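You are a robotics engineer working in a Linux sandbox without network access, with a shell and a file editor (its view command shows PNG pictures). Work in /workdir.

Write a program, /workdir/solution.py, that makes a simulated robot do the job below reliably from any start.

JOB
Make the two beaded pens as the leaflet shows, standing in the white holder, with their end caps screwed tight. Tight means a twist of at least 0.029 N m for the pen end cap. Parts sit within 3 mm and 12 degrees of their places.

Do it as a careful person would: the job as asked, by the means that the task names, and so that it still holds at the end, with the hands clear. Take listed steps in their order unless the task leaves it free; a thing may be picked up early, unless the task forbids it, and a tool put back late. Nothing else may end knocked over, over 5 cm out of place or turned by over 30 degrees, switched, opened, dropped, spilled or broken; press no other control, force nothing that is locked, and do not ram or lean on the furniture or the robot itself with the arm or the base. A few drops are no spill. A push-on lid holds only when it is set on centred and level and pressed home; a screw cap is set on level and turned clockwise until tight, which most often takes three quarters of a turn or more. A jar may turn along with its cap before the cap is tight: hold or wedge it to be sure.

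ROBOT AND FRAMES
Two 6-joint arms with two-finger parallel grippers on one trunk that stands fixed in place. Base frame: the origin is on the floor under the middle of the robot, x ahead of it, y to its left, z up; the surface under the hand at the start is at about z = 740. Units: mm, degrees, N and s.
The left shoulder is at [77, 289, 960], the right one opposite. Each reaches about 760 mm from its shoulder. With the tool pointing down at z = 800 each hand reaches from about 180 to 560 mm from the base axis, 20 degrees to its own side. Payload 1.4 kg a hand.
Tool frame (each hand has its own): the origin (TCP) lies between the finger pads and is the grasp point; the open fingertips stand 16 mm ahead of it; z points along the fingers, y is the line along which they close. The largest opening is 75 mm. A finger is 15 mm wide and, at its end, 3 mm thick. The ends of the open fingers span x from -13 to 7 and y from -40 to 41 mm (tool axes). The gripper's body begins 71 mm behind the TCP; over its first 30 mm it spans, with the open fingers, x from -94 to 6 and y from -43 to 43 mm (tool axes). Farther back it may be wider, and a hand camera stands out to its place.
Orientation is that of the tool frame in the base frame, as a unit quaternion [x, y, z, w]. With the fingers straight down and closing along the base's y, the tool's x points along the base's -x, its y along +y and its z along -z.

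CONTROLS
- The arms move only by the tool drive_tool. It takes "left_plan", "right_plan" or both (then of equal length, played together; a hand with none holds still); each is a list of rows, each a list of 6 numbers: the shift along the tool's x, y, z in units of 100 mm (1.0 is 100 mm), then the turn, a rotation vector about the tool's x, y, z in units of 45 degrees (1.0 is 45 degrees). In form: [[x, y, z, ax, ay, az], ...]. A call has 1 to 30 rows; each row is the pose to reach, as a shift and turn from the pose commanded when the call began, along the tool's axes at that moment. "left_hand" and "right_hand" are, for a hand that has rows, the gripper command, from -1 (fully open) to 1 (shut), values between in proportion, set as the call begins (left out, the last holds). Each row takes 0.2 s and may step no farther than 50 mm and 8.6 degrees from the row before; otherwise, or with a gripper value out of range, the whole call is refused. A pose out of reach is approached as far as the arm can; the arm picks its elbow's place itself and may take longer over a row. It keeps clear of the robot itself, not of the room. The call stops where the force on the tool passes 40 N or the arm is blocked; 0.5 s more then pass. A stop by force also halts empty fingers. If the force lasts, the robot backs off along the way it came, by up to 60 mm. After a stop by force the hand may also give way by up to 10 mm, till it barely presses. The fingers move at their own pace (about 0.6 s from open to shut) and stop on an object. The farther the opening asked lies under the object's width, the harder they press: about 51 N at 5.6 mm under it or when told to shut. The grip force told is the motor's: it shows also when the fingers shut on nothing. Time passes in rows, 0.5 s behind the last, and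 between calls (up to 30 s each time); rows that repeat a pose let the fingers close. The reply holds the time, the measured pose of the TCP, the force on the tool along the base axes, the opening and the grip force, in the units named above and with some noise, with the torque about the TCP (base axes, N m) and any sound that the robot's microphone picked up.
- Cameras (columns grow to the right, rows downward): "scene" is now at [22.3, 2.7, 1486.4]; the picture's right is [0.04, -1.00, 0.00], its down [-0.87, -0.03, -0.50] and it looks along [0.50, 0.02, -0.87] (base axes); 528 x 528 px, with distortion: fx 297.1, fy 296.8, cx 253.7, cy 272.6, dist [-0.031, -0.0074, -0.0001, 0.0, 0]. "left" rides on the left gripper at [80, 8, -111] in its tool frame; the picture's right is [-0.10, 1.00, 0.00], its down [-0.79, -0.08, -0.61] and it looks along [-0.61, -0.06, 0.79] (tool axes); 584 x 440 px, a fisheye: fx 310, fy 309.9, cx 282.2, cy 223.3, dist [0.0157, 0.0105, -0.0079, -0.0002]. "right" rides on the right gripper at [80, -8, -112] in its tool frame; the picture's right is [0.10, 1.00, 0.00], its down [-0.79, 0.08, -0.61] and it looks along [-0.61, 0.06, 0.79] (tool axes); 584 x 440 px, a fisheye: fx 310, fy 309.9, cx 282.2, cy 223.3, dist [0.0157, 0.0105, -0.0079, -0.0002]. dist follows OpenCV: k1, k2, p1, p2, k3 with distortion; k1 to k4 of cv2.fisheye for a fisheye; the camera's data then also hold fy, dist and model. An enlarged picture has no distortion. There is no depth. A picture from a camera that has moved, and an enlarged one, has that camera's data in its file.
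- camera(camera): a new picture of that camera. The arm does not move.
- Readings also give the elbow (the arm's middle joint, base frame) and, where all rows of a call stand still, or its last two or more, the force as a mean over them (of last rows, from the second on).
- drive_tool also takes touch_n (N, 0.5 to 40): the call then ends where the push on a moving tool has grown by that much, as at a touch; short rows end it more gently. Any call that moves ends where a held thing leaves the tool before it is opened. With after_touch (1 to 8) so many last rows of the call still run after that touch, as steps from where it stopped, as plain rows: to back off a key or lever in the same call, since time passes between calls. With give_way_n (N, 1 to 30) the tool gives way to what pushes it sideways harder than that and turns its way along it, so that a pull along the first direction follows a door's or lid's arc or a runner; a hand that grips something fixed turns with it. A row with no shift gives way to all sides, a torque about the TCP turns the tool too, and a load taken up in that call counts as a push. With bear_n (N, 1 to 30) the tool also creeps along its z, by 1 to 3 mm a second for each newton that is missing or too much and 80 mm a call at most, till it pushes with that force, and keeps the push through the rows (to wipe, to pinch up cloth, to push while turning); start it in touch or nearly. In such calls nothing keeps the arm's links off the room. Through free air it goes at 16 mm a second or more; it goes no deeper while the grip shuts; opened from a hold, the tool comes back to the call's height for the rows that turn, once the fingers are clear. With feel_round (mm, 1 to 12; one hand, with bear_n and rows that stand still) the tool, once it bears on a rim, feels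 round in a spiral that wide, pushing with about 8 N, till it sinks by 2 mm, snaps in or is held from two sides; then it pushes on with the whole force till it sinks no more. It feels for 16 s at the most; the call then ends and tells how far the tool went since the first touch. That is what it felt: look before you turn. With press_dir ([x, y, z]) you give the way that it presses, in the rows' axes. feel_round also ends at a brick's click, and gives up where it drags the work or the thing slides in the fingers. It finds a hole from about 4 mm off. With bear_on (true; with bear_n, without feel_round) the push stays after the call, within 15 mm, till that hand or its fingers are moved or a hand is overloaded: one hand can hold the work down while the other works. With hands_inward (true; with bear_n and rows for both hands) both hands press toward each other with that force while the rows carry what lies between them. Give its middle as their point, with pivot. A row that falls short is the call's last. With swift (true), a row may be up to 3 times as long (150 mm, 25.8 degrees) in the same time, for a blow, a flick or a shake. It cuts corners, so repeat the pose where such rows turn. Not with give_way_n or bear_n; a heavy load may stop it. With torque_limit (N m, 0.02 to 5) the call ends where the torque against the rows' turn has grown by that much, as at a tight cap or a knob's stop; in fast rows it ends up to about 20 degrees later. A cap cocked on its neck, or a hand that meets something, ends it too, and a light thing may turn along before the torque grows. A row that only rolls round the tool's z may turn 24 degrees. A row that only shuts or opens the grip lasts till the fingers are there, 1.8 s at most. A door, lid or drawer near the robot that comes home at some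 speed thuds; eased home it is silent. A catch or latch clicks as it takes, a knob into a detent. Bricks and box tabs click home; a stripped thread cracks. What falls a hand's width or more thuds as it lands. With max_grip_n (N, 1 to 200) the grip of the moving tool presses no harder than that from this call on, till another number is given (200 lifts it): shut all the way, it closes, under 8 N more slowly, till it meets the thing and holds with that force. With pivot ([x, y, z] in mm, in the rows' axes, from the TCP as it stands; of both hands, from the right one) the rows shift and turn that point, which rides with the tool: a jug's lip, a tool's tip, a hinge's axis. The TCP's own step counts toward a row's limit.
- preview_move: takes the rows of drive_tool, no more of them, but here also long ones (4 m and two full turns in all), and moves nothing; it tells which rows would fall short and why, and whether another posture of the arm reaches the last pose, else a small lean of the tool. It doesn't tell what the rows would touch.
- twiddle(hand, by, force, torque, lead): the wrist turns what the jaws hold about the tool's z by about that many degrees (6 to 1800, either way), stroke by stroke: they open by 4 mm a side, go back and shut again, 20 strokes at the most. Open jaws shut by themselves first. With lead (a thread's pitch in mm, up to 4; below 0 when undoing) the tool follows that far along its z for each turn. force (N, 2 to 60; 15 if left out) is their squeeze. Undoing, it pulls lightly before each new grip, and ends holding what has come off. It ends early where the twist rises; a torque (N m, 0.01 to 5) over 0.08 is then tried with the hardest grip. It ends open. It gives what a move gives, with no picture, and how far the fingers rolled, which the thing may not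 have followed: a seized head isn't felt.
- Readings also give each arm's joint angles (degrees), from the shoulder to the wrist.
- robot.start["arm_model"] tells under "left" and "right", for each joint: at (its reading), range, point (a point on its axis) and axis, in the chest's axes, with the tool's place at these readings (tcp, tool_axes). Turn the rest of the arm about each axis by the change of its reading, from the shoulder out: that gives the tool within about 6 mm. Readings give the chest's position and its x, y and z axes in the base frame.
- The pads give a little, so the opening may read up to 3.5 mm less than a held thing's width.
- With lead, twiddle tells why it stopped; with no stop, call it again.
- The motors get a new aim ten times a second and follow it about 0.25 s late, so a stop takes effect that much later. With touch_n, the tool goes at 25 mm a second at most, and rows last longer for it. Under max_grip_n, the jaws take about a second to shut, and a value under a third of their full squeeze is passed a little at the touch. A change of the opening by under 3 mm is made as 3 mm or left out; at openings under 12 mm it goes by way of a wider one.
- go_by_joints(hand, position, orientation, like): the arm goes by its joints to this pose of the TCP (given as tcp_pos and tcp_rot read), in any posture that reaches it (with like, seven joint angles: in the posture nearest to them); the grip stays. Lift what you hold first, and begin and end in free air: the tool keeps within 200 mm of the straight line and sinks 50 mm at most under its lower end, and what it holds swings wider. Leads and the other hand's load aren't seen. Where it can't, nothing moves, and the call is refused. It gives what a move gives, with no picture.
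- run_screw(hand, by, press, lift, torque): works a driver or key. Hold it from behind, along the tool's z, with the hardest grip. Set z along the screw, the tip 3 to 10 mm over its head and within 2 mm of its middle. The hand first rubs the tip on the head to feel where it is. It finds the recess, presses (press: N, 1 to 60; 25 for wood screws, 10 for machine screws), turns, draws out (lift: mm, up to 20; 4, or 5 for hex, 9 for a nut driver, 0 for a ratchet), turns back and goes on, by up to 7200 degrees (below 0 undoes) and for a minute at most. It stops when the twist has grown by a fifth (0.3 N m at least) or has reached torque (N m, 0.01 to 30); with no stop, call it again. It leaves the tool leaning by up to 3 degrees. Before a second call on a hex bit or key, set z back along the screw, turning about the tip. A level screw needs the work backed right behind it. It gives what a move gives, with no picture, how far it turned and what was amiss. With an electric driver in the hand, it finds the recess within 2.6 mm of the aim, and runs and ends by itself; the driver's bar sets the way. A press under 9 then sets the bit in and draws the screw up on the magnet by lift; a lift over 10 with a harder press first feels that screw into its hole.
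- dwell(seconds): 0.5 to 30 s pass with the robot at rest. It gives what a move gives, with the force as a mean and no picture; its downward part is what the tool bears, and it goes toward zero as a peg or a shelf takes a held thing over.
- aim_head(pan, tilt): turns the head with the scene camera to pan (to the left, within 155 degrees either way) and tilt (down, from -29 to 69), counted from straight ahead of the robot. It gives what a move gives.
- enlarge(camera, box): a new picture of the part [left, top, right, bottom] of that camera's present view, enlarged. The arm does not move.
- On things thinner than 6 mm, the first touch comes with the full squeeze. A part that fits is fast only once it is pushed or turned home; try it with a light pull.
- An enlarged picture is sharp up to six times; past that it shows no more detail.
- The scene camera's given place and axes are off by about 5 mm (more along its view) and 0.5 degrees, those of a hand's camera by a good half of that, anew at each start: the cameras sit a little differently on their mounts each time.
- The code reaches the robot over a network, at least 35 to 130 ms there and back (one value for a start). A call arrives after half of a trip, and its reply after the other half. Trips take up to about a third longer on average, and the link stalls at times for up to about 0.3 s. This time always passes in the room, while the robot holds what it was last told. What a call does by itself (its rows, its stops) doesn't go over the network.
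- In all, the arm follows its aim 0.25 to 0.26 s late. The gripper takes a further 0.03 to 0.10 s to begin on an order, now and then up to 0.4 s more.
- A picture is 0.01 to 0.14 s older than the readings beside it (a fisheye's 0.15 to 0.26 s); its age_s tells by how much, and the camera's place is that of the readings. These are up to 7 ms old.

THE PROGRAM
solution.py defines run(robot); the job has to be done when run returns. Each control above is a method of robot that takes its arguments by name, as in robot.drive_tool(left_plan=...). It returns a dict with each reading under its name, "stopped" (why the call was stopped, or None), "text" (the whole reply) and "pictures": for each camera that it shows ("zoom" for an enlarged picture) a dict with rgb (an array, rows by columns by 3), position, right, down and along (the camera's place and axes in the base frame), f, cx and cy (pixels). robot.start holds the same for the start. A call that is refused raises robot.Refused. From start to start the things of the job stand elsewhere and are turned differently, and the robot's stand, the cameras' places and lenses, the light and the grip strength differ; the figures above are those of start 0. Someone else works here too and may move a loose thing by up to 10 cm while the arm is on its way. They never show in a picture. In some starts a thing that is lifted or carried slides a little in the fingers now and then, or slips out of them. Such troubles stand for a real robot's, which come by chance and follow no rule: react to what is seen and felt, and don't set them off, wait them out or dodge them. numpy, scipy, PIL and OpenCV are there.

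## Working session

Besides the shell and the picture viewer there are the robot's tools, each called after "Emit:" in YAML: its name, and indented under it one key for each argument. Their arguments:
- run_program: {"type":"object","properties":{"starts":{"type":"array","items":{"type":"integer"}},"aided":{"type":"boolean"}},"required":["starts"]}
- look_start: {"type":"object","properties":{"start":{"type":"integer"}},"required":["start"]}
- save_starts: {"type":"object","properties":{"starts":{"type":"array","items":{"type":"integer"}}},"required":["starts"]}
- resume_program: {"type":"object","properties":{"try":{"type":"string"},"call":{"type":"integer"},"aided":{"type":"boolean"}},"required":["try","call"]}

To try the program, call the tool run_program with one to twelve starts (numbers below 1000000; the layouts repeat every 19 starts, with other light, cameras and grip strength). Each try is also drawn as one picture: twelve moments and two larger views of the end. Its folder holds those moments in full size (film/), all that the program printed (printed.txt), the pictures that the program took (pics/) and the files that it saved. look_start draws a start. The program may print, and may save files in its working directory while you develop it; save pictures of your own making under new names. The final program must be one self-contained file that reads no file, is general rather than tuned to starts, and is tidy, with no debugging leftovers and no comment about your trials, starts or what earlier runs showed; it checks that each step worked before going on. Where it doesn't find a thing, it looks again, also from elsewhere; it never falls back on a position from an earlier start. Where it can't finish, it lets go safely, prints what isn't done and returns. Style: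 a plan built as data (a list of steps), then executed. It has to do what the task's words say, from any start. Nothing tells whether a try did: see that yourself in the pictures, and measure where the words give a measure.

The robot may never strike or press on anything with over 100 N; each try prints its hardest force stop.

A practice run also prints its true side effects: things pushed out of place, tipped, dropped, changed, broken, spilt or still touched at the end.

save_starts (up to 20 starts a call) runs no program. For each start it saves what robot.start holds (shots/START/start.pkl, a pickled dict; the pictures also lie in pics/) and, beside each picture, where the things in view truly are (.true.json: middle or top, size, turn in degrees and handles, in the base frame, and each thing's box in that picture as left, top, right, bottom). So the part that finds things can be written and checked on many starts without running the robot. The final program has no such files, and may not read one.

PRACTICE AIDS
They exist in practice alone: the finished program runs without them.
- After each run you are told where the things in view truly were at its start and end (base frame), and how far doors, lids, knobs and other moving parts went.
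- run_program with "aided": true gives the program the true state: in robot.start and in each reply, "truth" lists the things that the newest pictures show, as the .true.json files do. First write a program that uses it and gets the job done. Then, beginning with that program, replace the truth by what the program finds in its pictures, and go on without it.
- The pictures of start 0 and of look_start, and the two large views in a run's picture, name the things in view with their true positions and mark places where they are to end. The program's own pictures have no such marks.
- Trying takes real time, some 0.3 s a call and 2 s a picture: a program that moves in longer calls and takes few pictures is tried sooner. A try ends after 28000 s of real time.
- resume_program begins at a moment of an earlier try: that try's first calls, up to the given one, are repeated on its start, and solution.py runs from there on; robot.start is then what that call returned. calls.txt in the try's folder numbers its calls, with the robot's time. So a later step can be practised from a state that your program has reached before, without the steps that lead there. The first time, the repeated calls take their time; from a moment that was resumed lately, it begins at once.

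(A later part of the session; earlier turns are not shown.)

Emit:
run_program:
  starts: [132,133,134,135,136,137,138,139,140,141,142,143]

```text
start 132: the program ran to its end; ended at 1067 s after 753 calls; force stops 0; side effects: none; picture: runs/035_start132/film.png
truly, at the start (base frame, mm): pen holder middle [547.0, 96.0, 760.0], turned -102.0 degrees; beadable pen middle [377.0, 101.0, 764.0], turned -89.0 degrees; round bead middle [543.0, 328.0, 769.0], turned -69.0 degrees; faceted bead middle [457.0, -214.0, 769.0], turned -86.0 degrees; flower bead middle [506.0, 256.0, 774.0], turned -69.0 degrees; round bead middle [510.0, -100.0, 769.0], turned -86.0 degrees; beadable pen middle [421.0, 102.0, 764.0], turned -89.0 degrees; round bead middle [517.0, -209.0, 769.0], turned -86.0 degrees; star bead middle [450.0, -104.0, 774.0], turned -86.0 degrees; faceted bead middle [562.0, 277.0, 769.0], turned -69.0 degrees; round bead middle [467.0, 358.0, 769.0], turned -69.0 degrees; pen end cap middle [487.0, 307.0, 769.0], turned -69.0 degrees; pen end cap middle [513.0, -155.0, 769.0], turned -86.0 degrees; cube bead middle [523.0, 379.0, 768.0], turned -69.0 degrees; short divider middle [440.0, -670.0, 764.0], turned -90.0 degrees; pin board middle [515.0, 317.0, 754.0], turned -69.0 degrees
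truly, at the end (base frame, mm): pen holder middle [547.0, 97.0, 760.0], turned -102.0 degrees; beadable pen middle [555.0, 134.0, 822.0], turned -30.0 degrees; round bead middle [554.0, 134.0, 833.0], turned -99.0 degrees; faceted bead middle [554.0, 134.0, 847.0], turned -75.0 degrees; flower bead middle [553.0, 134.0, 866.0], turned -30.0 degrees; round bead middle [553.0, 133.0, 885.0], turned -76.0 degrees; beadable pen middle [538.0, 57.0, 822.0], turned -41.0 degrees; round bead middle [537.0, 57.0, 833.0], turned -57.0 degrees; star bead middle [537.0, 57.0, 852.0], turned -134.0 degrees; faceted bead middle [537.0, 57.0, 871.0], turned -110.0 degrees; round bead middle [536.0, 57.0, 885.0], turned -122.0 degrees; pen end cap middle [553.0, 133.0, 898.0], turned -164.0 degrees; pen end cap middle [536.0, 57.0, 898.0], turned -138.0 degrees; cube bead middle [522.0, 379.0, 768.0], turned -69.0 degrees; pin board middle [513.0, 317.0, 754.0], turned -69.0 degrees; heart bead middle [452.0, -160.0, 774.0], turned -85.0 degrees
Both pens are made.

start 133: the program ran to its end; ended at 1073 s after 689 calls; force stops 0; side effects: none; picture: runs/035_start133/film.png
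truly, at the start (base frame, mm): pen holder middle [479.0, 38.0, 760.0], turned 88.0 degrees; beadable pen middle [352.0, 37.0, 764.0], turned -94.0 degrees; round bead middle [499.0, 277.0, 769.0], turned -68.0 degrees; faceted bead middle [363.0, -255.0, 769.0], turned -79.0 degrees; flower bead middle [464.0, 204.0, 774.0], turned -68.0 degrees; round bead middle [401.0, -136.0, 769.0], turned -79.0 degrees; beadable pen middle [395.0, 34.0, 764.0], turned -94.0 degrees; round bead middle [422.0, -244.0, 769.0], turned -79.0 degrees; star bead middle [342.0, -147.0, 774.0], turned -79.0 degrees; faceted bead middle [520.0, 226.0, 769.0], turned -68.0 degrees; round bead middle [423.0, 305.0, 769.0], turned -68.0 degrees; pen end cap middle [443.0, 254.0, 769.0], turned -68.0 degrees; pen end cap middle [412.0, -190.0, 769.0], turned -79.0 degrees; heart bead middle [353.0, -201.0, 774.0], turned -79.0 degrees; pin board middle [382.0, -196.0, 754.0], turned -79.0 degrees; cube bead middle [478.0, 328.0, 768.0], turned -68.0 degrees
truly, at the end (base frame, mm): pen holder middle [480.0, 38.0, 760.0], turned 87.0 degrees; beadable pen middle [483.0, 76.0, 822.0], turned -45.0 degrees; round bead middle [484.0, 76.0, 833.0], turned -97.0 degrees; faceted bead middle [484.0, 76.0, 847.0], turned -7.0 degrees; flower bead middle [484.0, 76.0, 866.0], turned -46.0 degrees; round bead middle [485.0, 75.0, 885.0], turned -47.0 degrees; beadable pen middle [480.0, -1.0, 822.0], turned -56.0 degrees; round bead middle [480.0, -1.0, 833.0], turned -47.0 degrees; star bead middle [480.0, -1.0, 852.0], turned -138.0 degrees; faceted bead middle [481.0, -1.0, 871.0], turned -115.0 degrees; round bead middle [481.0, 0.0, 885.0], turned -118.0 degrees; pen end cap middle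 [485.0, 74.0, 898.0], turned 179.0 degrees; pen end cap middle [482.0, 0.0, 898.0], turned -128.0 degrees; heart bead middle [352.0, -202.0, 774.0], turned -79.0 degrees; cube bead middle [478.0, 328.0, 768.0], turned -67.0 degrees; pin board middle [472.0, 266.0, 754.0], turned -67.0 degrees
Both pens are made.

start 134: the program ran to its end; ended at 1015 s after 672 calls; force stops 0; side effects: none; picture: runs/035_start134/film.png
truly, at the start (base frame, mm): pen holder middle [485.0, 76.0, 760.0], turned -110.0 degrees; beadable pen middle [335.0, 71.0, 764.0], turned -96.0 degrees; round bead middle [470.0, 308.0, 769.0], turned -87.0 degrees; faceted bead middle [372.0, -216.0, 769.0], turned -69.0 degrees; flower bead middle [413.0, 251.0, 774.0], turned -87.0 degrees; round bead middle [389.0, -92.0, 769.0], turned -69.0 degrees; beadable pen middle [379.0, 67.0, 764.0], turned -96.0 degrees; round bead middle [428.0, -194.0, 769.0], turned -69.0 degrees; star bead middle [333.0, -113.0, 774.0], turned -69.0 degrees; faceted bead middle [473.0, 253.0, 769.0], turned -87.0 degrees; round bead middle [407.0, 360.0, 769.0], turned -87.0 degrees; pen end cap middle [410.0, 305.0, 769.0], turned -87.0 degrees; pen end cap middle [408.0, -143.0, 769.0], turned -69.0 degrees; heart bead middle [352.0, -164.0, 774.0], turned -69.0 degrees; pin board middle [380.0, -154.0, 754.0], turned -69.0 degrees; pen rest middle [357.0, 72.0, 752.0], turned -96.0 degrees
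truly, at the end (base frame, mm): pen holder middle [485.0, 76.0, 760.0], turned -110.0 degrees; beadable pen middle [498.0, 114.0, 822.0], turned -36.0 degrees; round bead middle [497.0, 114.0, 833.0], turned -124.0 degrees; faceted bead middle [498.0, 114.0, 847.0], turned -11.0 degrees; flower bead middle [497.0, 114.0, 866.0], turned -34.0 degrees; round bead middle [498.0, 114.0, 885.0], turned -47.0 degrees; beadable pen middle [471.0, 39.0, 822.0], turned -48.0 degrees; round bead middle [472.0, 39.0, 833.0], turned -35.0 degrees; star bead middle [472.0, 39.0, 852.0], turned -131.0 degrees; faceted bead middle [472.0, 39.0, 871.0], turned -109.0 degrees; round bead middle [472.0, 39.0, 885.0], turned -141.0 degrees; pen end cap middle [498.0, 114.0, 898.0], turned 158.0 degrees; pen end cap middle [471.0, 39.0, 898.0], turned -128.0 degrees; cube bead middle [467.0, 364.0, 768.0], turned -87.0 degrees; heart bead middle [352.0, -164.0, 774.0], turned -69.0 degrees; pin board middle [440.0, 307.0, 754.0], turned -87.0 degrees
Both pens are made.

start 135: the program ran to its end; ended at 1037 s after 679 calls; force stops 0; side effects: none; picture: runs/035_start135/film.png
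truly, at the start (base frame, mm): pen holder middle [488.0, 78.0, 760.0], turned 78.0 degrees; beadable pen middle [344.0, 128.0, 764.0], turned -83.0 degrees; round bead middle [537.0, 310.0, 769.0], turned -69.0 degrees; faceted bead middle [376.0, -201.0, 769.0], turned -120.0 degrees; flower bead middle [500.0, 238.0, 774.0], turned -69.0 degrees; round bead middle [483.0, -136.0, 769.0], turned -120.0 degrees; beadable pen middle [387.0, 133.0, 764.0], turned -83.0 degrees; round bead middle [428.0, -231.0, 769.0], turned -120.0 degrees; star bead middle [431.0, -106.0, 774.0], turned -120.0 degrees; round bead middle [462.0, 340.0, 769.0], turned -69.0 degrees; pen end cap middle [481.0, 289.0, 769.0], turned -69.0 degrees; pen end cap middle [455.0, -183.0, 769.0], turned -120.0 degrees; heart bead middle [403.0, -153.0, 774.0], turned -120.0 degrees; pin board middle [429.0, -168.0, 754.0], turned -120.0 degrees; pen rest middle [365.0, 134.0, 752.0], turned -83.0 degrees; cube bead middle [518.0, 361.0, 768.0], turned -69.0 degrees
truly, at the end (base frame, mm): pen holder middle [489.0, 77.0, 760.0], turned 78.0 degrees; beadable pen middle [498.0, 115.0, 822.0], turned -21.0 degrees; round bead middle [498.0, 114.0, 833.0], turned -101.0 degrees; faceted bead middle [498.0, 114.0, 847.0], turned -64.0 degrees; flower bead middle [497.0, 113.0, 866.0], turned -22.0 degrees; round bead middle [498.0, 113.0, 885.0], turned -73.0 degrees; beadable pen middle [481.0, 38.0, 822.0], turned -62.0 degrees; round bead middle [481.0, 38.0, 833.0], turned -80.0 degrees; star bead middle [481.0, 38.0, 852.0], turned -134.0 degrees; faceted bead middle [482.0, 38.0, 871.0], turned -113.0 degrees; round bead middle [481.0, 38.0, 885.0], turned -114.0 degrees; pen end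 cap middle [498.0, 112.0, 898.0], turned -170.0 degrees; pen end cap middle [481.0, 38.0, 899.0], turned -176.0 degrees; cube bead middle [517.0, 361.0, 768.0], turned -69.0 degrees; heart bead middle [403.0, -154.0, 774.0], turned -120.0 degrees; pin board middle [509.0, 299.0, 754.0], turned -69.0 degrees
Both pens are made.

start 136: the program ran to its end; ended at 1031 s after 676 calls; force stops 0; side effects: none; picture: runs/035_start136/film.png
truly, at the start (base frame, mm): pen holder middle [518.0, 49.0, 760.0], turned -111.0 degrees; beadable pen middle [347.0, 62.0, 764.0], turned -99.0 degrees; round bead middle [438.0, 278.0, 769.0], turned -77.0 degrees; faceted bead middle [359.0, -258.0, 769.0], turned -80.0 degrees; flower bead middle [392.0, 212.0, 774.0], turned -77.0 degrees; round bead middle [398.0, -139.0, 769.0], turned -80.0 degrees; beadable pen middle [391.0, 55.0, 764.0], turned -99.0 degrees; round bead middle [418.0, -247.0, 769.0], turned -80.0 degrees; star bead middle [339.0, -150.0, 774.0], turned -80.0 degrees; faceted bead middle [450.0, 225.0, 769.0], turned -77.0 degrees; round bead middle [367.0, 318.0, 769.0], turned -77.0 degrees; pen end cap middle [379.0, 265.0, 769.0], turned -77.0 degrees; pen end cap middle [408.0, -193.0, 769.0], turned -80.0 degrees; heart bead middle [349.0, -204.0, 774.0], turned -80.0 degrees; pin board middle [378.0, -198.0, 754.0], turned -80.0 degrees; pen rest middle [370.0, 62.0, 752.0], turned -99.0 degrees
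truly, at the end (base frame, mm): pen holder middle [519.0, 48.0, 760.0], turned -111.0 degrees; beadable pen middle [533.0, 85.0, 822.0], turned -39.0 degrees; round bead middle [533.0, 86.0, 833.0], turned -128.0 degrees; faceted bead middle [533.0, 85.0, 847.0], turned -56.0 degrees; flower bead middle [533.0, 86.0, 866.0], turned -75.0 degrees; round bead middle [533.0, 85.0, 885.0], turned -123.0 degrees; beadable pen middle [505.0, 12.0, 822.0], turned -45.0 degrees; round bead middle [506.0, 13.0, 833.0], turned -47.0 degrees; star bead middle [505.0, 13.0, 852.0], turned -133.0 degrees; faceted bead middle [506.0, 13.0, 871.0], turned -113.0 degrees; round bead middle [506.0, 14.0, 885.0], turned -121.0 degrees; pen end cap middle [533.0, 85.0, 898.0], turned 150.0 degrees; pen end cap middle [507.0, 14.0, 898.0], turned -144.0 degrees; cube bead middle [425.0, 332.0, 768.0], turned -77.0 degrees; heart bead middle [348.0, -204.0, 774.0], turned -80.0 degrees; pin board middle [408.0, 271.0, 754.0], turned -77.0 degrees
Both pens are made.

start 137: the program ran to its end; ended at 1117 s after 778 calls; force stops 0; side effects: none; picture: runs/035_start137/film.png
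truly, at the start (base frame, mm): pen holder middle [544.0, -31.0, 760.0], turned 109.0 degrees; beadable pen middle [362.0, -42.0, 764.0], turned -86.0 degrees; round bead middle [522.0, 186.0, 769.0], turned -95.0 degrees; faceted bead middle [534.0, -331.0, 769.0], turned -84.0 degrees; flower bead middle [458.0, 137.0, 774.0], turned -95.0 degrees; round bead middle [582.0, -215.0, 769.0], turned -84.0 degrees; beadable pen middle [406.0, -39.0, 764.0], turned -86.0 degrees; round bead middle [594.0, -325.0, 769.0], turned -84.0 degrees; star bead middle [522.0, -222.0, 774.0], turned -84.0 degrees; faceted bead middle [517.0, 131.0, 769.0], turned -95.0 degrees; round bead middle [467.0, 246.0, 769.0], turned -95.0 degrees; pen end cap middle [462.0, 191.0, 769.0], turned -95.0 degrees; pen end cap middle [588.0, -270.0, 769.0], turned -84.0 degrees; heart bead middle [528.0, -277.0, 774.0], turned -84.0 degrees; pen rest middle [383.0, -38.0, 752.0], turned -86.0 degrees; pin board middle [558.0, -273.0, 754.0], turned -84.0 degrees
truly, at the end (base frame, mm): pen holder middle [545.0, -30.0, 760.0], turned 109.0 degrees; beadable pen middle [531.0, 8.0, 822.0], turned 43.0 degrees; round bead middle [530.0, 8.0, 833.0], turned -128.0 degrees; faceted bead middle [530.0, 9.0, 847.0], turned -22.0 degrees; flower bead middle [529.0, 9.0, 866.0], turned -29.0 degrees; round bead middle [530.0, 9.0, 885.0], turned -49.0 degrees; beadable pen middle [557.0, -67.0, 822.0], turned 34.0 degrees; round bead middle [556.0, -67.0, 833.0], turned -46.0 degrees; star bead middle [556.0, -66.0, 852.0], turned -149.0 degrees; faceted bead middle [556.0, -66.0, 871.0], turned -117.0 degrees; round bead middle [556.0, -66.0, 885.0], turned -142.0 degrees; pen end cap middle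 [530.0, 9.0, 898.0], turned 178.0 degrees; pen end cap middle [556.0, -66.0, 898.0], turned -151.0 degrees; heart bead middle [527.0, -276.0, 774.0], turned -84.0 degrees; cube bead middle [525.0, 241.0, 768.0], turned -95.0 degrees; pin board middle [491.0, 189.0, 754.0], turned -95.0 degrees
Both pens are made.

start 138: the program ran to its end; ended at 806 s after 426 calls; force stops 0; side effects: none; picture: runs/035_start138/film.png
truly, at the start (base frame, mm): pen holder middle [509.0, 40.0, 760.0], turned 113.0 degrees; beadable pen middle [356.0, -1.0, 764.0], turned -101.0 degrees; round bead middle [534.0, 322.0, 769.0], turned -91.0 degrees; faceted bead middle [455.0, -262.0, 769.0], turned -89.0 degrees; flower bead middle [473.0, 268.0, 774.0], turned -91.0 degrees; round bead middle [512.0, -150.0, 769.0], turned -89.0 degrees; beadable pen middle [399.0, -9.0, 764.0], turned -101.0 degrees; round bead middle [515.0, -260.0, 769.0], turned -89.0 degrees; star bead middle [452.0, -152.0, 774.0], turned -89.0 degrees; faceted bead middle [533.0, 267.0, 769.0], turned -91.0 degrees; round bead middle [475.0, 378.0, 769.0], turned -91.0 degrees; pen end cap middle [474.0, 323.0, 769.0], turned -91.0 degrees; pen end cap middle [513.0, -205.0, 769.0], turned -89.0 degrees; pen rest middle [378.0, -2.0, 752.0], turned -101.0 degrees; heart bead middle [453.0, -207.0, 774.0], turned -89.0 degrees; pin board middle [483.0, -206.0, 754.0], turned -89.0 degrees
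truly, at the end (base frame, mm): pen holder middle [509.0, 40.0, 760.0], turned 113.0 degrees; beadable pen middle [495.0, 78.0, 822.0], turned -58.0 degrees; round bead middle [495.0, 78.0, 833.0], turned -147.0 degrees; faceted bead middle [558.0, 92.0, 748.0], turned -177.0 degrees; flower bead middle [495.0, 79.0, 852.0], turned -54.0 degrees; round bead middle [512.0, -150.0, 769.0], turned -89.0 degrees; beadable pen middle [399.0, -9.0, 764.0], turned -146.0 degrees; round bead middle [515.0, -260.0, 769.0], turned -89.0 degrees; star bead middle [452.0, -152.0, 774.0], turned -89.0 degrees; faceted bead middle [533.0, 267.0, 769.0], turned -91.0 degrees; round bead middle [475.0, 378.0, 769.0], turned -91.0 degrees; pen end cap middle [474.0, 323.0, 769.0], turned -91.0 degrees; pen end cap middle [513.0, -205.0, 769.0], turned -89.0 degrees; heart bead middle [453.0, -207.0, 774.0], turned -89.0 degrees; cube bead middle [535.0, 377.0, 768.0], turned -91.0 degrees; pin board middle [504.0, 322.0, 754.0], turned -91.0 degrees
thread / yellow flower / pink pen: the yellow flower is not where it was
thread / yellow flower / pink pen: the yellow flower is not to be found
thread / yellow flower / pink pen: the yellow flower is not to be found
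thread / yellow flower / pink pen: the yellow flower is not to be found
thread / yellow flower / pink pen: the yellow flower is not to be found
thread / yellow flower / pink pen: the yellow flower is not to be found
Not done: thread / yellow flower / pink pen; thread / pink round / pink pen; thread / left cap / pink pen; tighten / left cap / pink pen; stand_pen / teal pen; thread / purple round / teal pen; thread / blue star / teal pen; thread / orange faceted / teal pen; thread / green round / teal pen; thread / right cap / teal pen; tighten / right cap / teal pen; withdraw

start 139: the program ran to its end; ended at 1091 s after 757 calls; force stops 0; side effects: none; picture: runs/035_start139/film.png
truly, at the start (base frame, mm): pen holder middle [517.0, 18.0, 760.0], turned 133.0 degrees; beadable pen middle [322.0, 70.0, 764.0], turned -150.0 degrees; faceted bead middle [317.0, -117.0, 769.0], turned -138.0 degrees; round bead middle [439.0, -89.0, 769.0], turned -138.0 degrees; beadable pen middle [344.0, 32.0, 764.0], turned -150.0 degrees; round bead middle [357.0, -162.0, 769.0], turned -138.0 degrees; star bead middle [399.0, -44.0, 774.0], turned -138.0 degrees; pen end cap middle [398.0, -126.0, 769.0], turned -138.0 degrees; heart bead middle [358.0, -81.0, 774.0], turned -138.0 degrees; pin board middle [378.0, -103.0, 754.0], turned -138.0 degrees; pen rest middle [336.0, 52.0, 752.0], turned -150.0 degrees; capsule leaflet middle [404.0, -361.0, 873.0], turned 45.0 degrees
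truly, at the end (base frame, mm): pen holder middle [517.0, 18.0, 760.0], turned 133.0 degrees; beadable pen middle [490.0, 47.0, 822.0], turned -17.0 degrees; round bead middle [490.0, 47.0, 833.0], turned -161.0 degrees; faceted bead middle [490.0, 47.0, 847.0], turned -118.0 degrees; flower bead middle [491.0, 46.0, 866.0], turned 142.0 degrees; round bead middle [490.0, 46.0, 885.0], turned -113.0 degrees; beadable pen middle [544.0, -11.0, 822.0], turned 13.0 degrees; round bead middle [544.0, -11.0, 833.0], turned -120.0 degrees; star bead middle [545.0, -11.0, 852.0], turned -141.0 degrees; faceted bead middle [544.0, -11.0, 871.0], turned -161.0 degrees; round bead middle [544.0, -11.0, 885.0], turned 147.0 degrees; pen end cap middle [490.0, 47.0, 898.0], turned 112.0 degrees; pen end cap middle [544.0, -11.0, 899.0], turned 157.0 degrees; capsule leaflet middle [404.0, -361.0, 873.0], turned 45.0 degrees; heart bead middle [357.0, -81.0, 774.0], turned -139.0 degrees; pin board middle [377.0, -103.0, 754.0], turned -139.0 degrees
Both pens are made.

start 140: the program ran to its end; ended at 815 s after 547 calls; force stops 0; side effects: none; picture: runs/035_start140/film.png
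truly, at the start (base frame, mm): pen holder middle [564.0, 39.0, 760.0], turned -75.0 degrees; beadable pen middle [384.0, 36.0, 764.0], turned -73.0 degrees; round bead middle [580.0, 326.0, 769.0], turned -68.0 degrees; faceted bead middle [450.0, -205.0, 769.0], turned -112.0 degrees; flower bead middle [544.0, 253.0, 774.0], turned -68.0 degrees; round bead middle [546.0, -125.0, 769.0], turned -112.0 degrees; beadable pen middle [426.0, 49.0, 764.0], turned -73.0 degrees; round bead middle [505.0, -227.0, 769.0], turned -112.0 degrees; star bead middle [490.0, -103.0, 774.0], turned -112.0 degrees; faceted bead middle [600.0, 275.0, 769.0], turned -68.0 degrees; round bead middle [504.0, 355.0, 769.0], turned -68.0 degrees; pen end cap middle [524.0, 304.0, 769.0], turned -68.0 degrees; pen end cap middle [526.0, -176.0, 769.0], turned -112.0 degrees; short divider middle [440.0, -670.0, 764.0], turned -90.0 degrees; long divider middle [480.0, -670.0, 764.0], turned -90.0 degrees; cube bead middle [560.0, 377.0, 768.0], turned -68.0 degrees
truly, at the end (base frame, mm): pen holder middle [564.0, 39.0, 760.0], turned -75.0 degrees; beadable pen middle [555.0, 77.0, 822.0], turned 45.0 degrees; round bead middle [555.0, 77.0, 833.0], turned -96.0 degrees; faceted bead middle [555.0, 76.0, 847.0], turned -67.0 degrees; flower bead middle [555.0, 76.0, 866.0], turned -37.0 degrees; round bead middle [556.0, 76.0, 885.0], turned -91.0 degrees; beadable pen middle [572.0, 1.0, 822.0], turned 48.0 degrees; round bead middle [572.0, 1.0, 833.0], turned -87.0 degrees; star bead middle [572.0, 2.0, 852.0], turned -149.0 degrees; faceted bead middle [506.0, 245.0, 747.0], turned -118.0 degrees; round bead middle [503.0, 356.0, 769.0], turned -69.0 degrees; pen end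 cap middle [556.0, 75.0, 898.0], turned -176.0 degrees; pen end cap middle [525.0, -176.0, 769.0], turned -111.0 degrees; cube bead middle [559.0, 377.0, 768.0], turned -69.0 degrees; pin board middle [551.0, 316.0, 754.0], turned -69.0 degrees; heart bead middle [469.0, -154.0, 774.0], turned -111.0 degrees
thread / orange faceted / teal pen: the left arm is held up
thread / orange faceted / teal pen: the left arm is held up
thread / orange faceted / teal pen: the left arm is held up
thread / orange faceted / teal pen: the left arm was stopped
thread / orange faceted / teal pen: the left arm was stopped
thread / orange faceted / teal pen: the orange faceted slipped out
Not done: thread / orange faceted / teal pen; thread / green round / teal pen; thread / right cap / teal pen; tighten / right cap / teal pen; withdraw

start 141: the program ran to its end; ended at 1063 s after 699 calls; force stops 0; side effects: none; picture: runs/035_start141/film.png
truly, at the start (base frame, mm): pen holder middle [551.0, -87.0, 760.0], turned -8.0 degrees; beadable pen middle [385.0, 13.0, 764.0], turned -79.0 degrees; round bead middle [487.0, 233.0, 769.0], turned -100.0 degrees; faceted bead middle [459.0, -286.0, 769.0], turned -89.0 degrees; flower bead middle [419.0, 190.0, 774.0], turned -100.0 degrees; round bead middle [517.0, -175.0, 769.0], turned -89.0 degrees; beadable pen middle [428.0, 22.0, 764.0], turned -79.0 degrees; round bead middle [519.0, -285.0, 769.0], turned -89.0 degrees; star bead middle [457.0, -176.0, 774.0], turned -89.0 degrees; faceted bead middle [478.0, 179.0, 769.0], turned -100.0 degrees; round bead middle [437.0, 298.0, 769.0], turned -100.0 degrees; pen end cap middle [428.0, 243.0, 769.0], turned -100.0 degrees; pen end cap middle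 [518.0, -230.0, 769.0], turned -89.0 degrees; heart bead middle [458.0, -231.0, 774.0], turned -89.0 degrees; pen rest middle [406.0, 20.0, 752.0], turned -79.0 degrees; pin board middle [488.0, -231.0, 754.0], turned -89.0 degrees
truly, at the end (base frame, mm): pen holder middle [551.0, -87.0, 760.0], turned -8.0 degrees; beadable pen middle [512.0, -81.0, 822.0], turned 35.0 degrees; round bead middle [511.0, -82.0, 833.0], turned -133.0 degrees; faceted bead middle [511.0, -81.0, 847.0], turned -85.0 degrees; flower bead middle [511.0, -80.0, 866.0], turned -54.0 degrees; round bead middle [512.0, -81.0, 885.0], turned -91.0 degrees; beadable pen middle [590.0, -93.0, 822.0], turned -67.0 degrees; round bead middle [590.0, -94.0, 833.0], turned -60.0 degrees; star bead middle [590.0, -93.0, 852.0], turned -151.0 degrees; faceted bead middle [590.0, -93.0, 871.0], turned -106.0 degrees; round bead middle [590.0, -93.0, 885.0], turned -155.0 degrees; pen end cap middle [512.0, -81.0, 899.0], turned 147.0 degrees; pen end cap middle [590.0, -93.0, 898.0], turned -174.0 degrees; heart bead middle [457.0, -231.0, 774.0], turned -89.0 degrees; cube bead middle [496.0, 288.0, 768.0], turned -100.0 degrees; pin board middle [457.0, 239.0, 754.0], turned -100.0 degrees
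Both pens are made.

start 142: the program ran to its end; ended at 1017 s after 683 calls; force stops 0; side effects: none; picture: runs/035_start142/film.png
truly, at the start (base frame, mm): pen holder middle [505.0, 85.0, 760.0], turned -8.0 degrees; beadable pen middle [325.0, 37.0, 764.0], turned -77.0 degrees; round bead middle [442.0, 273.0, 769.0], turned -79.0 degrees; faceted bead middle [434.0, -245.0, 769.0], turned -106.0 degrees; flower bead middle [394.0, 208.0, 774.0], turned -79.0 degrees; round bead middle [521.0, -155.0, 769.0], turned -106.0 degrees; beadable pen middle [368.0, 47.0, 764.0], turned -77.0 degrees; round bead middle [492.0, -261.0, 769.0], turned -106.0 degrees; star bead middle [464.0, -139.0, 774.0], turned -106.0 degrees; faceted bead middle [453.0, 219.0, 769.0], turned -79.0 degrees; round bead middle [373.0, 315.0, 769.0], turned -79.0 degrees; pen end cap middle [383.0, 261.0, 769.0], turned -79.0 degrees; pen end cap middle [507.0, -208.0, 769.0], turned -106.0 degrees; pen rest middle [346.0, 45.0, 752.0], turned -77.0 degrees; pin board middle [413.0, 267.0, 754.0], turned -79.0 degrees; cube bead middle [432.0, 327.0, 768.0], turned -79.0 degrees
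truly, at the end (base frame, mm): pen holder middle [505.0, 85.0, 760.0], turned -8.0 degrees; beadable pen middle [465.0, 89.0, 822.0], turned -10.0 degrees; round bead middle [465.0, 89.0, 833.0], turned -116.0 degrees; faceted bead middle [465.0, 89.0, 847.0], turned -65.0 degrees; flower bead middle [465.0, 89.0, 866.0], turned -40.0 degrees; round bead middle [465.0, 88.0, 885.0], turned -66.0 degrees; beadable pen middle [544.0, 79.0, 822.0], turned -56.0 degrees; round bead middle [543.0, 79.0, 833.0], turned -68.0 degrees; star bead middle [543.0, 79.0, 852.0], turned -146.0 degrees; faceted bead middle [543.0, 78.0, 871.0], turned -104.0 degrees; round bead middle [542.0, 78.0, 885.0], turned -116.0 degrees; pen end cap middle [465.0, 88.0, 898.0], turned -180.0 degrees; pen end cap middle [542.0, 78.0, 898.0], turned -144.0 degrees; cube bead middle [431.0, 327.0, 768.0], turned -79.0 degrees; pin board middle [412.0, 267.0, 754.0], turned -79.0 degrees; heart bead middle [449.0, -193.0, 774.0], turned -106.0 degrees
Both pens are made.

start 143: the program ran to its end; ended at 1088 s after 758 calls; force stops 0; side effects: none; picture: runs/035_start143/film.png
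truly, at the start (base frame, mm): pen holder middle [553.0, 49.0, 760.0], turned -84.0 degrees; beadable pen middle [377.0, 8.0, 764.0], turned -76.0 degrees; round bead middle [538.0, 309.0, 769.0], turned -76.0 degrees; faceted bead middle [448.0, -265.0, 769.0], turned -97.0 degrees; flower bead middle [493.0, 242.0, 774.0], turned -76.0 degrees; round bead middle [520.0, -162.0, 769.0], turned -97.0 degrees; beadable pen middle [419.0, 19.0, 764.0], turned -76.0 degrees; round bead middle [507.0, -272.0, 769.0], turned -97.0 degrees; star bead middle [461.0, -155.0, 774.0], turned -97.0 degrees; faceted bead middle [551.0, 256.0, 769.0], turned -76.0 degrees; round bead middle [466.0, 348.0, 769.0], turned -76.0 degrees; pen end cap middle [479.0, 295.0, 769.0], turned -76.0 degrees; pen end cap middle [514.0, -217.0, 769.0], turned -97.0 degrees; pen rest middle [397.0, 16.0, 752.0], turned -76.0 degrees; heart bead middle [454.0, -210.0, 774.0], turned -97.0 degrees; pin board middle [484.0, -213.0, 754.0], turned -97.0 degrees
truly, at the end (base frame, mm): pen holder middle [553.0, 50.0, 760.0], turned -84.0 degrees; beadable pen middle [549.0, 90.0, 822.0], turned 48.0 degrees; round bead middle [549.0, 90.0, 833.0], turned -115.0 degrees; faceted bead middle [548.0, 90.0, 847.0], turned -73.0 degrees; flower bead middle [548.0, 90.0, 866.0], turned -36.0 degrees; round bead middle [548.0, 90.0, 885.0], turned -65.0 degrees; beadable pen middle [558.0, 11.0, 822.0], turned 46.0 degrees; round bead middle [558.0, 12.0, 833.0], turned -61.0 degrees; star bead middle [558.0, 12.0, 852.0], turned -135.0 degrees; faceted bead middle [559.0, 13.0, 871.0], turned -105.0 degrees; round bead middle [559.0, 13.0, 885.0], turned -116.0 degrees; pen end cap middle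 [549.0, 90.0, 898.0], turned 168.0 degrees; pen end cap middle [560.0, 13.0, 898.0], turned -141.0 degrees; heart bead middle [453.0, -211.0, 774.0], turned -97.0 degrees; cube bead middle [522.0, 362.0, 768.0], turned -76.0 degrees; pin board middle [507.0, 302.0, 754.0], turned -76.0 degrees
Both pens are made.
```

```bash
cd /workdir; cp -r src /tmp/src_035; awk '/== thread beige/{p=1} /== thread yellow/{c++} p&&c<1' runs/035_start138/log.txt | cut -c1-200
```

```text
 86  110.9 == thread beige faceted pink pen
 86  110.9 == bring beige faceted pink pen
 86  110.9 == take_part beige faceted pink pen
 86  110.9 == pick right beige faceted
 86  110.9 == park left
 87  114.6 play left 12  at [ 358.   341.7 1068.2] err [ 0.95 -0.1  -1.39] 0.5 F [1.0, 0.1, -0.2] w 32.8 0.1  
 88  116.1 play right 1 {'max_grip_n': 200, 'right_hand': 0.27} at [487.2  -0.7 952.2] err [ 1.35 -0.38  0.31] 0.4 F [0.1, -0.4, 0.3] w 28.0 0.1  
 89  119.9 play right 16  at [ 436.8 -265.3  818.3] err [2.28 1.96 1.91] 0.9 F [0.1, -0.8, 0.7] w 28.0 0.0  
 90  119.9    fit right right OK 0.58 [ 0.77 -0.05 -0.35  0.06 -0.07 -0.07]
 90  119.9    fit right right board OK 0.83 [-0.63 -1.43 -3.21 -0.86 -0.19 -0.16]
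 91  122.3 play right 7  at [ 450.4 -256.9  780.2] err [-0.71 -0.27 -0.17] 0.6 F [-0.1, -0.7, 1.2] w 28.0 0.1  
 92  123.3 play right 2  at [ 452.  -255.7  778.5] err [-1.34 -0.48 -0.45] 0.6 F [-0.2, 0.1, 0.6] w 28.0 0.2  
 93  123.3    fit right beige faceted OK 1.00 [-1.35 -1.87  0.62 -0.09  0.13  0.22]
 94  124.4 play right 2  at [ 453.6 -255.   778. ] err [-0.87 -0.37 -1.09] 0.6 F [-0.4, -0.2, 0.3] w 28.0 0.0  
 95  124.4    fit right beige faceted OK 0.98 [ 0.5  -0.86  0.01 -0.11  0.06  0.07]
 95  124.4 == seize right beige faceted
 96  126.8 play right 3 {'max_grip_n': 15, 'right_hand': 1.0} at [ 455.3 -254.6  779.2] err [ 0.63 -0.27  0.01] 0.2 F [0.5, -0.4, 0.1] w 14.6 16.0  
 97  126.8    fit right beige faceted OK 0.95 [ 0.48  0.68  0.61  0.18  0.1  -0.09]
 98  129.5 play right 10  at [ 452.3 -255.   798.9] err [-1.92 -0.37 -4.43] 0.4 F [1.2, 1.2, -0.6] w 14.6 16.3  
 99  129.5    fit right beige faceted OK 0.86 [ 0.19  0.27  0.05 -0.09 -0.98  0.03]
100  133.6 play right 16  at [488.5  86.1 930.1] err [ 0.36 -1.52  1.23] 0.1 F [-0.3, -0.2, 0.3] w 14.6 15.6  
101  138.5 play left 21  at [462.6 168.8 949.7] err [0.   1.33 0.61] 0.4 F [-1.5, 0.0, -0.2] w 32.8 0.1  
103  138.5    fit left pink pen OK 0.79 [ 3.95 -0.41  2.6   0.7  -0.37 -0.22]
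103  138.5       plain 0.59 against 0.59
103  138.5    fit left beige faceted OK 0.59 [-4.43  2.61 -1.92  0.05  0.82 -0.19]
103  138.5    fit right pink pen OK 0.90 [-2.88  1.69 -0.29  0.5   1.16 -0.02]
103  138.5    fit right beige faceted OK 0.93 [ 0.95 -0.06  0.68  0.   -0.2   0.03]
103  138.5 WATCHED [-5.06 -0.73 15.69] lean 1.3 lift -1.2
103  138.5 == enter right beige faceted pink pen
104  140.9 play right 6  at [491.   88.  919.1] err [-0.41  0.31  1.95] 0.1 F [0.1, -0.1, 0.8] w 14.6 15.5  
105  141.8 play right 2  at [491.   87.  913.8] err [-0.15  0.84 -1.77] 0.2 F [0.2, 0.9, -0.6] w 14.6 15.9  
106  143.0 play right 3  at [490.8  86.5 914.3] err [ 0.01  0.9  -4.96] 0.5 F [-0.6, -0.8, -1.2] w 14.6 15.7  
107  144.2 play right 3  at [490.8  86.4 918.1] err [-0.09  0.8  -4.36] 0.3 F [-0.6, -1.0, -1.1] w 14.6 15.9  
109  144.2    fit left pink pen OK 0.93 [-0.62 -0.19 -1.73  0.48 -0.1  -0.08]
109  144.2    fit left beige faceted OK 0.73 [-0.77  0.82 -0.78 -0.18  1.77 -1.04]
109  144.2    fit right pink pen OK 0.86 [ 1.99 -0.72 -1.02 -0.03  0.8   0.02]
109  144.2    fit right beige faceted OK 0.96 [ 0.55  0.03 -0.12  0.03 -0.61 -0.06]
109  144.2 WATCHED [-1.63  3.68  5.6 ] lean 2.6 lift -2.1
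110  146.0 play right 3  at [491.2  84.7 917.1] err [-0.72  1.47 -5.36] 0.5 F [-1.5, -0.9, -0.9] w 14.6 15.4  
111  147.0 play right 2  at [491.   83.5 917. ] err [-0.44  1.19 -5.56] 0.7 F [0.5, 1.2, 0.3] w 14.6 15.4  
113  147.0    fit left pink pen OK 0.95 [-0.19  0.55  0.03  0.51 -0.08 -0.07]
113  147.0       plain 0.62 against 0.62
113  147.0    fit left beige faceted OK 0.62 [ 0.46 -0.17 -0.17 -0.14  0.72 -0.58]
113  147.0    fit right pink pen OK 0.88 [ 0.13 -0.23 -0.09 -0.04  0.21 -0.  ]
113  147.0    fit right beige faceted OK 0.93 [ 0.34  0.02 -0.14 -0.01 -0.65 -0.05]
113  147.0 WATCHED [-0.2   0.37  4.7 ] lean 2.7 lift -2.1
114  149.1 play right 5  at [492.2  84.5 909.3] err [ 0.46  1.59 -3.26] 0.2 F [1.0, 2.2, 0.2] w 14.6 16.0  
115  150.3 play right 3  at [492.1  84.6 906.8] err [ 2.25  2.69 -3.15] 0.4 F [2.9, 3.3, 1.2] w 14.6 15.9  
117  150.3    fit left pink pen OK 0.91 [-0.13  0.96  0.05  0.85 -0.41 -0.04]
117  150.3       plain 0.64 against 0.64
117  150.3    fit left beige faceted OK 0.64 [-0.47  0.21  0.04 -0.09  0.59 -0.51]
117  150.3    fit right pink pen OK 0.98 [-0.13 -0.52 -0.7   0.24  0.76 -0.01]
117  150.3    fit right beige faceted OK 0.96 [ 0.13 -0.   -0.07  0.02 -0.56 -0.05]
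117  150.3 WATCHED [ 2.02  2.13 -5.35] lean 2.2 lift -2.2
118  151.8 play right 2  at [491.7  84.3 907.2] err [ 4.07  4.52 -3.15] 1.0 F [1.3, 1.4, -0.2] w 14.6 15.6  
119  153.0 play right 3  at [491.2  84.2 908.7] err [ 6.51  6.55 -1.65] 1.5 F [2.1, 1.9, -0.2] w 14.6 15.6  
121  153.0    fit left pink pen OK 0.93 [-0.42  0.4  -0.29  0.11 -0.73 -0.03]
121  153.0    fit left beige faceted OK 0.80 [-0.5   0.17  0.35 -0.06  0.93 -0.23]
121  153.0    fit right pink pen OK 1.00 [ 0.12 -0.3  -0.73  0.1   1.23 -0.01]
121  153.0    fit right beige faceted OK 0.95 [ 0.04  0.01 -0.04 -0.02 -0.41  0.01]
121  153.0 WATCHED [ 1.98  2.09 -2.99] lean 1.5 lift -2.3
122  155.6 play right 7  at [491.7  84.  926.8] err [0.16 0.79 1.24] 0.1 F [-2.5, -1.8, -1.1] w 14.6 15.5  
124  155.6    fit left pink pen OK 0.91 [-0.29  0.15 -0.31 -0.47 -0.62 -0.03]
124  155.6    fit left beige faceted OK 0.79 [-0.74  0.27  0.13 -0.1   3.61 -0.42]
124  155.6    fit right pink pen OK 0.90 [ 0.19 -0.62 -0.54  0.03  1.01 -0.  ]
124  155.6    fit right beige faceted OK 0.88 [ 0.27  0.02  0.25 -0.06 -1.35  0.03]
124  155.6 WATCHED [ 0.74  0.79 15.41] lean 4.6 lift -2.5
125  157.7 play right 5  at [488.9  84.8 915.8] err [-1.15  2.91 -3.31] 0.4 F [-2.7, -2.8, 0.1] w 14.3 16.1  
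126  158.7 play right 2  at [491.2  81.8 916. ] err [ 0.13  2.6  -3.11] 0.3 F [0.3, 1.1, 0.9] w 14.3 15.9  
127  159.6 play right 2  at [490.8  81.6 916.2] err [ 1.12  2.4  -2.91] 0.1 F [0.6, 0.5, 0.7] w 14.3 15.7  
128  160.6 play right 2  at [490.3  81.2 916.9] err [ 1.68  1.64 -2.21] 0.1 F [1.1, 0.4, 0.0] w 14.3 15.5  
129  161.6 play right 2  at [490.   81.7 916.9] err [ 1.95  1.35 -2.21] 0.1 F [1.5, 2.1, 0.1] w 14.3 15.5  
131  161.6    fit left pink pen OK 0.92 [-0.01 -0.02  0.58  0.39 -0.09 -0.09]
131  161.6       plain 0.62 against 0.63
131  161.6    fit left beige faceted OK 0.63 [ 0.54 -0.4   0.54 -0.05  1.04 -0.16]
131  161.6    fit right pink pen OK 0.82 [-0.31 -0.49 -0.06  0.04 -0.03 -0.  ]
131  161.6    fit right beige faceted OK 0.94 [ 0.5   0.04 -0.19 -0.01 -0.86 -0.01]
131  161.6 WATCHED [ 0.36 -0.72  5.67] lean 0.4 lift -2.5
132  163.8 play right 5  at [492.2  83.5 912.1] err [3.45 2.53 2.49] 0.8 F [1.5, 0.4, 1.2] w 14.3 15.7  
133  165.1 play right 4  at [492.   84.  904.6] err [6.29 4.4  1.44] 1.3 F [1.8, 0.9, 0.6] w 14.3 15.3  
135  165.1    fit left pink pen OK 1.00 [-0.16  0.62  0.04  0.24 -0.32 -0.03]
135  165.1    fit left beige faceted OK 0.70 [-0.17  0.2   0.01 -0.02  0.58 -0.23]
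135  165.1    fit right pink pen OK 0.98 [-0.86 -0.76 -0.65  0.05  0.38 -0.02]
135  165.1    fit right beige faceted OK 0.94 [ 0.39  0.   -0.12 -0.05 -0.51  0.01]
135  165.1 WATCHED [ 2.66  0.87 -6.17] lean 0.7 lift -2.6
136  166.6 play right 2  at [491.4  84.3 905.1] err [8.45 5.57 1.44] 1.9 F [2.1, 0.7, -0.5] w 14.3 15.2  
137  167.6 play right 2  at [491.4  83.6 905.4] err [8.9  6.42 1.74] 2.1 F [2.2, 3.2, -0.8] w 14.3 15.3  
139  167.6    fit left pink pen OK 0.97 [-0.2   0.16  0.03  0.21 -0.32 -0.03]
139  167.6    fit left beige faceted OK 0.70 [-0.01 -0.18  0.31 -0.09  0.75 -0.28]
139  167.6    fit right pink pen OK 1.00 [-0.19 -0.39 -0.45  0.13  0.51 -0.  ]
139  167.6    fit right beige faceted OK 0.88 [ 0.45  0.05 -0.04 -0.1  -0.42  0.1 ]
139  167.6 WATCHED [ 2.77  1.2  -5.43] lean 1.2 lift -2.7
140  170.3 play right 8  at [489.5  80.1 921.1] err [ 0.55 -0.15 -0.81] 0.1 F [-0.5, 0.1, -0.2] w 14.3 13.9  
142  170.3    fit left pink pen OK 0.88 [-0.1  -0.13  0.28 -0.54 -0.01 -0.03]
142  170.3    fit left beige faceted OK 0.87 [-1.19  0.35  0.3  -0.05  4.17 -0.15]
142  170.3    fit right pink pen OK 0.96 [ 0.98 -0.06 -0.22  0.12  0.01 -0.  ]
142  170.3    fit right beige faceted OK 0.84 [ 0.78 -0.01  0.1  -0.06 -1.68  0.07]
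142  170.3 WATCHED [-2.05 -2.69 10.5 ] lean 3.5 lift -2.8
143  172.2 play right 4  at [491.4  82.4 917.4] err [-0.11 -0.84  1.29] 0.1 F [-0.6, -1.0, 0.6] w 14.3 14.8  
145  172.2    fit left pink pen OK 0.93 [ 0.17 -0.01  0.66  0.09 -0.05 -0.03]
145  172.2    fit left beige faceted OK 0.76 [ 0.15  0.08  0.03 -0.12  1.67 -0.22]
145  172.2    fit right pink pen OK 0.88 [ 0.06 -0.19 -0.01  0.06 -0.05  0.  ]
145  172.2    fit right beige faceted OK 0.87 [ 0.49 -0.03 -0.08 -0.06 -0.96  0.05]
145  172.2 WATCHED [ 0.38 -0.6   6.14] lean 4.5 lift -2.7
146  174.3 play right 5  at [492.6  84.2 909. ] err [0.89 0.96 3.09] 0.2 F [-0.2, -0.3, -0.2] w 14.3 15.1  
147  175.5 play right 3  at [492.7  84.1 902.5] err [2.48 2.1  0.39] 0.3 F [1.1, 1.4, 0.1] w 14.3 14.6  
149  175.5    fit left pink pen OK 1.00 [-0.19  0.25  0.03  0.28 -0.34 -0.03]
149  175.5    fit left beige faceted OK 0.76 [-0.06  0.35 -0.7   0.01  0.74 -0.21]
149  175.5    fit right pink pen OK 1.00 [-0.59 -0.35  0.05 -0.    0.42 -0.  ]
149  175.5    fit right beige faceted OK 0.87 [ 0.4  -0.03 -0.09 -0.04 -0.73  0.07]
149  175.5 WATCHED [ 2.14  0.78 -8.92] lean 4.2 lift -2.7
150  177.2 play right 3  at [492.   84.8 898.3] err [ 4.12  2.8  -0.84] 0.6 F [1.1, 0.7, 0.1] w 14.3 15.1  
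151  178.4 play right 3  at [491.9  84.4 898.2] err [ 6.49  4.46 -0.94] 1.4 F [2.1, 2.2, -1.0] w 14.3 14.7  
152  179.6 play right 3  at [491.7  84.4 899. ] err [ 8.8   6.21 -0.14] 2.0 F [2.9, 1.8, 0.2] w 14.3 15.1  
152  179.6 == release beige faceted pink pen
153  180.5 play right 1 {'max_grip_n': 200, 'right_hand': 0.11} at [486.2  79.7 894.9] err [ 3.2   1.61 -4.04] 0.4 F [0.9, 1.5, 0.1] w 33.3 0.1  heard: thud
153  180.5 == land beige faceted pink pen
154  181.9 play right 3  at [468.1  57.6 931.3] err [ 0.99  3.04 -2.24] 0.3 F [4.0, 3.4, 0.6] w 33.3 0.1  
155  181.9    fit left pink pen OK 0.83 [ 0.3   0.02 -0.1  -0.21 -0.09  0.  ]
155  181.9       plain 0.21 against 0.18
155  181.9    fit left beige faceted FAIL 0.18 [-0.1   1.18 -1.07 -0.44 -0.12 -2.78]
156  181.9    fit left pink pen OK 0.82 [ 0.12 -0.15 -0.06 -0.02 -0.08 -0.  ]
156  181.9       plain 0.17 against 0.64
156  181.9    fit left beige faceted OK 0.64 [ 2.55  4.02 -5.76 -2.25  2.17 -4.02]
156  181.9 CHECKPOINT thread beige faceted pink pen
```

```bash
cd /workdir; awk '/== thread orange/{p=1} p' runs/035_start140/log.txt | cut -c1-220 | head -70
```

```text
442  663.2 == thread orange faceted teal pen
442  663.2 == bring orange faceted teal pen
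442  663.2 == take_part orange faceted teal pen
442  663.2 == pick left orange faceted
442  663.2 == park right
443  667.7 play right 16  at [ 359.7 -341.3 1068.3] err [ 2.84  0.25 -2.09] 0.3 F [0.8, -0.2, 0.0] w 26.8 0.0  
444  668.5 play left 1 {'max_grip_n': 200, 'left_hand': 0.27} at [562.2 109.2 935.3] err [1.22 1.64 1.55] 0.2 F [-1.6, -0.2, -0.1] w 28.8 0.0  
445  673.7 play left 23  at [561.9 292.7 819.5] err [ 0.85 -1.43  1.94] 0.6 F [0.4, 0.5, 0.4] w 28.8 0.0  
446  673.7    fit left left OK 0.80 [ 0.37  0.07 -0.56  0.04 -0.02 -0.05]
446  673.7    fit left left board OK 0.89 [-1.94 -0.86 -0.36  0.21  0.61  0.1 ]
447  676.0 play left 7  at [578.3 294.3 781.7] err [-0.74  0.21  0.76] 0.2 F [-1.2, -0.7, -0.6] w 28.8 0.0  
448  677.2 play left 3  at [581.8 294.5 778.8] err [-0.33  0.62  0.84] 0.1 F [-1.2, 0.0, 0.0] w 28.8 0.1  
449  677.2       plain 0.77 against 0.62
449  677.2    fit left orange faceted OK 0.62 [-0.18  0.3  -0.62 -0.05 -0.03 -0.8 ]
449  677.2 == seize left orange faceted
450  679.7 play left 3 {'max_grip_n': 15, 'left_hand': 1.0} at [581.7 294.  779.1] err [-0.43  0.42  0.54] 0.2 F [-0.3, -0.6, 0.1] w 14.2 16.1  
451  679.7    fit left orange faceted OK 0.96 [-0.55 -0.06  0.43  0.01  0.   -0.22]
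452  682.5 play left 10  at [579.7 293.9 796.1] err [-1.77 -0.22 -7.23] 0.5 F [-0.4, 0.5, -0.8] w 14.2 16.1  
453  682.5    fit left orange faceted OK 0.88 [-0.13  0.04  0.1   0.08  0.73 -0.06]
454  687.6 play left 18  at [567.7  20.2 929.5] err [ 1.74  1.71 -0.34] 0.2 F [-4.6, 3.3, -1.2] w 14.2 16.0  
455  692.7 play right 22  at [549.3 -68.5 950.6] err [-1.3  -1.56  0.93] 0.6 F [-1.2, -0.5, 0.7] w 26.8 0.0  
457  692.7    fit right teal pen OK 0.88 [-0.44 -1.54 -1.28 -0.27 -0.02  0.08]
457  692.7    fit right orange faceted OK 0.93 [-1.12 -0.33 -7.1   0.17 -1.72 -0.02]
457  692.7    fit left teal pen OK 0.96 [ 0.66 -0.71 -1.02  0.35  0.15 -0.02]
457  692.7    fit left orange faceted OK 0.80 [ 0.16  0.31 -0.38 -0.07 -0.09 -0.18]
457  692.7 WATCHED [1.45 3.65 9.29] lean 1.5 lift 0.0
457  692.7 == enter left orange faceted teal pen
458  694.7 play left 4  at [566.1  17.2 925.1] err [0.97 1.24 2.04] 0.2 F [0.7, 0.7, 0.3] w 14.2 15.8  
459  695.7 play left 2  at [566.4  17.1 923.8] err [0.47 1.14 2.25] 0.2 F [0.9, -0.6, 1.1] w 14.2 16.0  
461  695.7    fit right teal pen OK 0.93 [-0.04 -0.37 -0.27 -0.06  0.07  0.01]
461  695.7    fit right orange faceted OK 0.88 [ 0.23 -0.34  0.12  0.32 -1.28  0.05]
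461  695.7    fit left teal pen OK 0.96 [-0.05  0.17  0.29  0.12  0.08  0.  ]
461  695.7    fit left orange faceted OK 0.71 [ 0.33  0.28 -0.09 -0.13 -0.07 -0.06]
461  695.7 WATCHED [0.04 0.33 4.9 ] lean 2.5 lift -0.0
462  697.9 play left 5  at [564.9  17.3 908.8] err [-0.63  1.34 -3.84] 0.7 F [-3.3, 1.7, -0.9] w 14.2 15.7  
463  699.1 play left 3  at [568.   16.3 919.8] err [0.34 0.34 2.25] 0.3 F [-1.7, -0.2, -0.2] w 14.2 16.1  
465  699.1    fit right teal pen OK 0.87 [ 0.05 -0.44 -0.42 -0.14  0.82  0.02]
465  699.1    fit right orange faceted OK 0.90 [-0.06 -0.51 -0.41  0.29 -0.48  0.11]
465  699.1    fit left teal pen OK 0.94 [-1.1   0.58 -0.7  -0.13 -0.51  0.01]
465  699.1    fit left orange faceted OK 0.74 [ 0.19  0.16 -0.04 -0.1  -0.09 -0.06]
465  699.1 WATCHED [ 0.87 -0.4   0.97] lean 3.2 lift -0.0
466  701.1 play left 4  at [565.6  15.7 921.5] err [ 0.17  0.54 -2.95] 0.3 F [-0.6, 0.4, -1.0] w 14.2 15.7  
468  701.1    fit right teal pen OK 0.93 [ 0.17 -0.02 -0.22  0.48  0.25  0.01]
468  701.1    fit right orange faceted OK 0.88 [ 0.32 -0.34 -0.3   0.35 -0.93  0.07]
468  701.1    fit left teal pen OK 0.88 [-0.4  -0.07 -0.49 -0.13 -0.35  0.  ]
468  701.1       plain 0.62 against 0.64
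468  701.1    fit left orange faceted OK 0.64 [ 0.37  0.16  0.49 -0.08 -0.23 -0.05]
468  701.1 WATCHED [-0.36  0.04  2.65] lean 3.4 lift -0.0
470  701.1    fit right teal pen OK 0.83 [-0.26 -0.15  1.06 -0.09  0.04  0.01]
470  701.1    fit right orange faceted OK 0.88 [ 0.19 -0.32 -0.    0.29 -0.25  0.09]
470  701.1    fit left teal pen OK 0.98 [-0.18 -0.18 -0.16 -0.01 -0.06 -0.  ]
470  701.1       plain 0.60 against 0.60
470  701.1    fit left orange faceted OK 0.60 [ 0.22  0.1  -0.02 -0.08 -0.24 -0.02]
470  701.1 WATCHED [-0.37 -0.03  2.38] lean 3.7 lift -0.0
471  704.0 play left 4  at [566.   17.3 912. ] err [ 0.67  2.54 -4.57] 0.8 F [-0.8, 0.0, 0.3] w 14.2 15.7  
472  705.0 play left 2  at [566.9  14.  918.9] err [0.45 1.11 0.77] 0.2 F [-0.3, 0.4, -0.9] w 14.2 15.9  
474  705.0    fit right teal pen OK 0.93 [ 0.09 -0.24 -0.21 -0.06  0.59  0.01]
474  705.0    fit right orange faceted OK 0.90 [ 0.2  -0.18  0.07  0.29 -0.2   0.09]
474  705.0    fit left teal pen OK 0.98 [-0.27 -0.66 -0.64 -0.06 -0.27 -0.  ]
474  705.0    fit left orange faceted OK 0.71 [ 0.16  0.08 -0.05 -0.06 -0.18 -0.05]
474  705.0 WATCHED [0.61 0.46 0.47] lean 4.2 lift -0.0
475  707.0 play left 4  at [566.3  15.1 925.9] err [ 0.47  0.54 -0.95] 0.3 F [-1.8, 0.2, -0.1] w 14.2 15.9  
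477  707.0    fit right teal pen OK 0.94 [-0.36 -0.48  0.36  0.14 -0.43  0.02]
477  707.0    fit right orange faceted OK 0.90 [-0.02 -0.21 -0.78  0.26 -1.32  0.05]
477  707.0    fit left teal pen OK 0.89 [-0.71  0.6  -0.2   0.19  0.15  0.01]
477  707.0    fit left orange faceted OK 0.71 [ 0.45  0.08  0.63 -0.07 -0.12 -0.04]
477  707.0 WATCHED [ 0.53 -0.81  6.51] lean 5.2 lift -0.0
478  709.4 play left 3  at [584.3   7.6 969.3] err [14.7  -7.35 43.62] 7.9 F [-1.7, 1.3, 7.9] w 14.2 16.1  
478  709.4 TROUBLE the left arm is held up
478  709.4 == recover orange faceted teal pen
```

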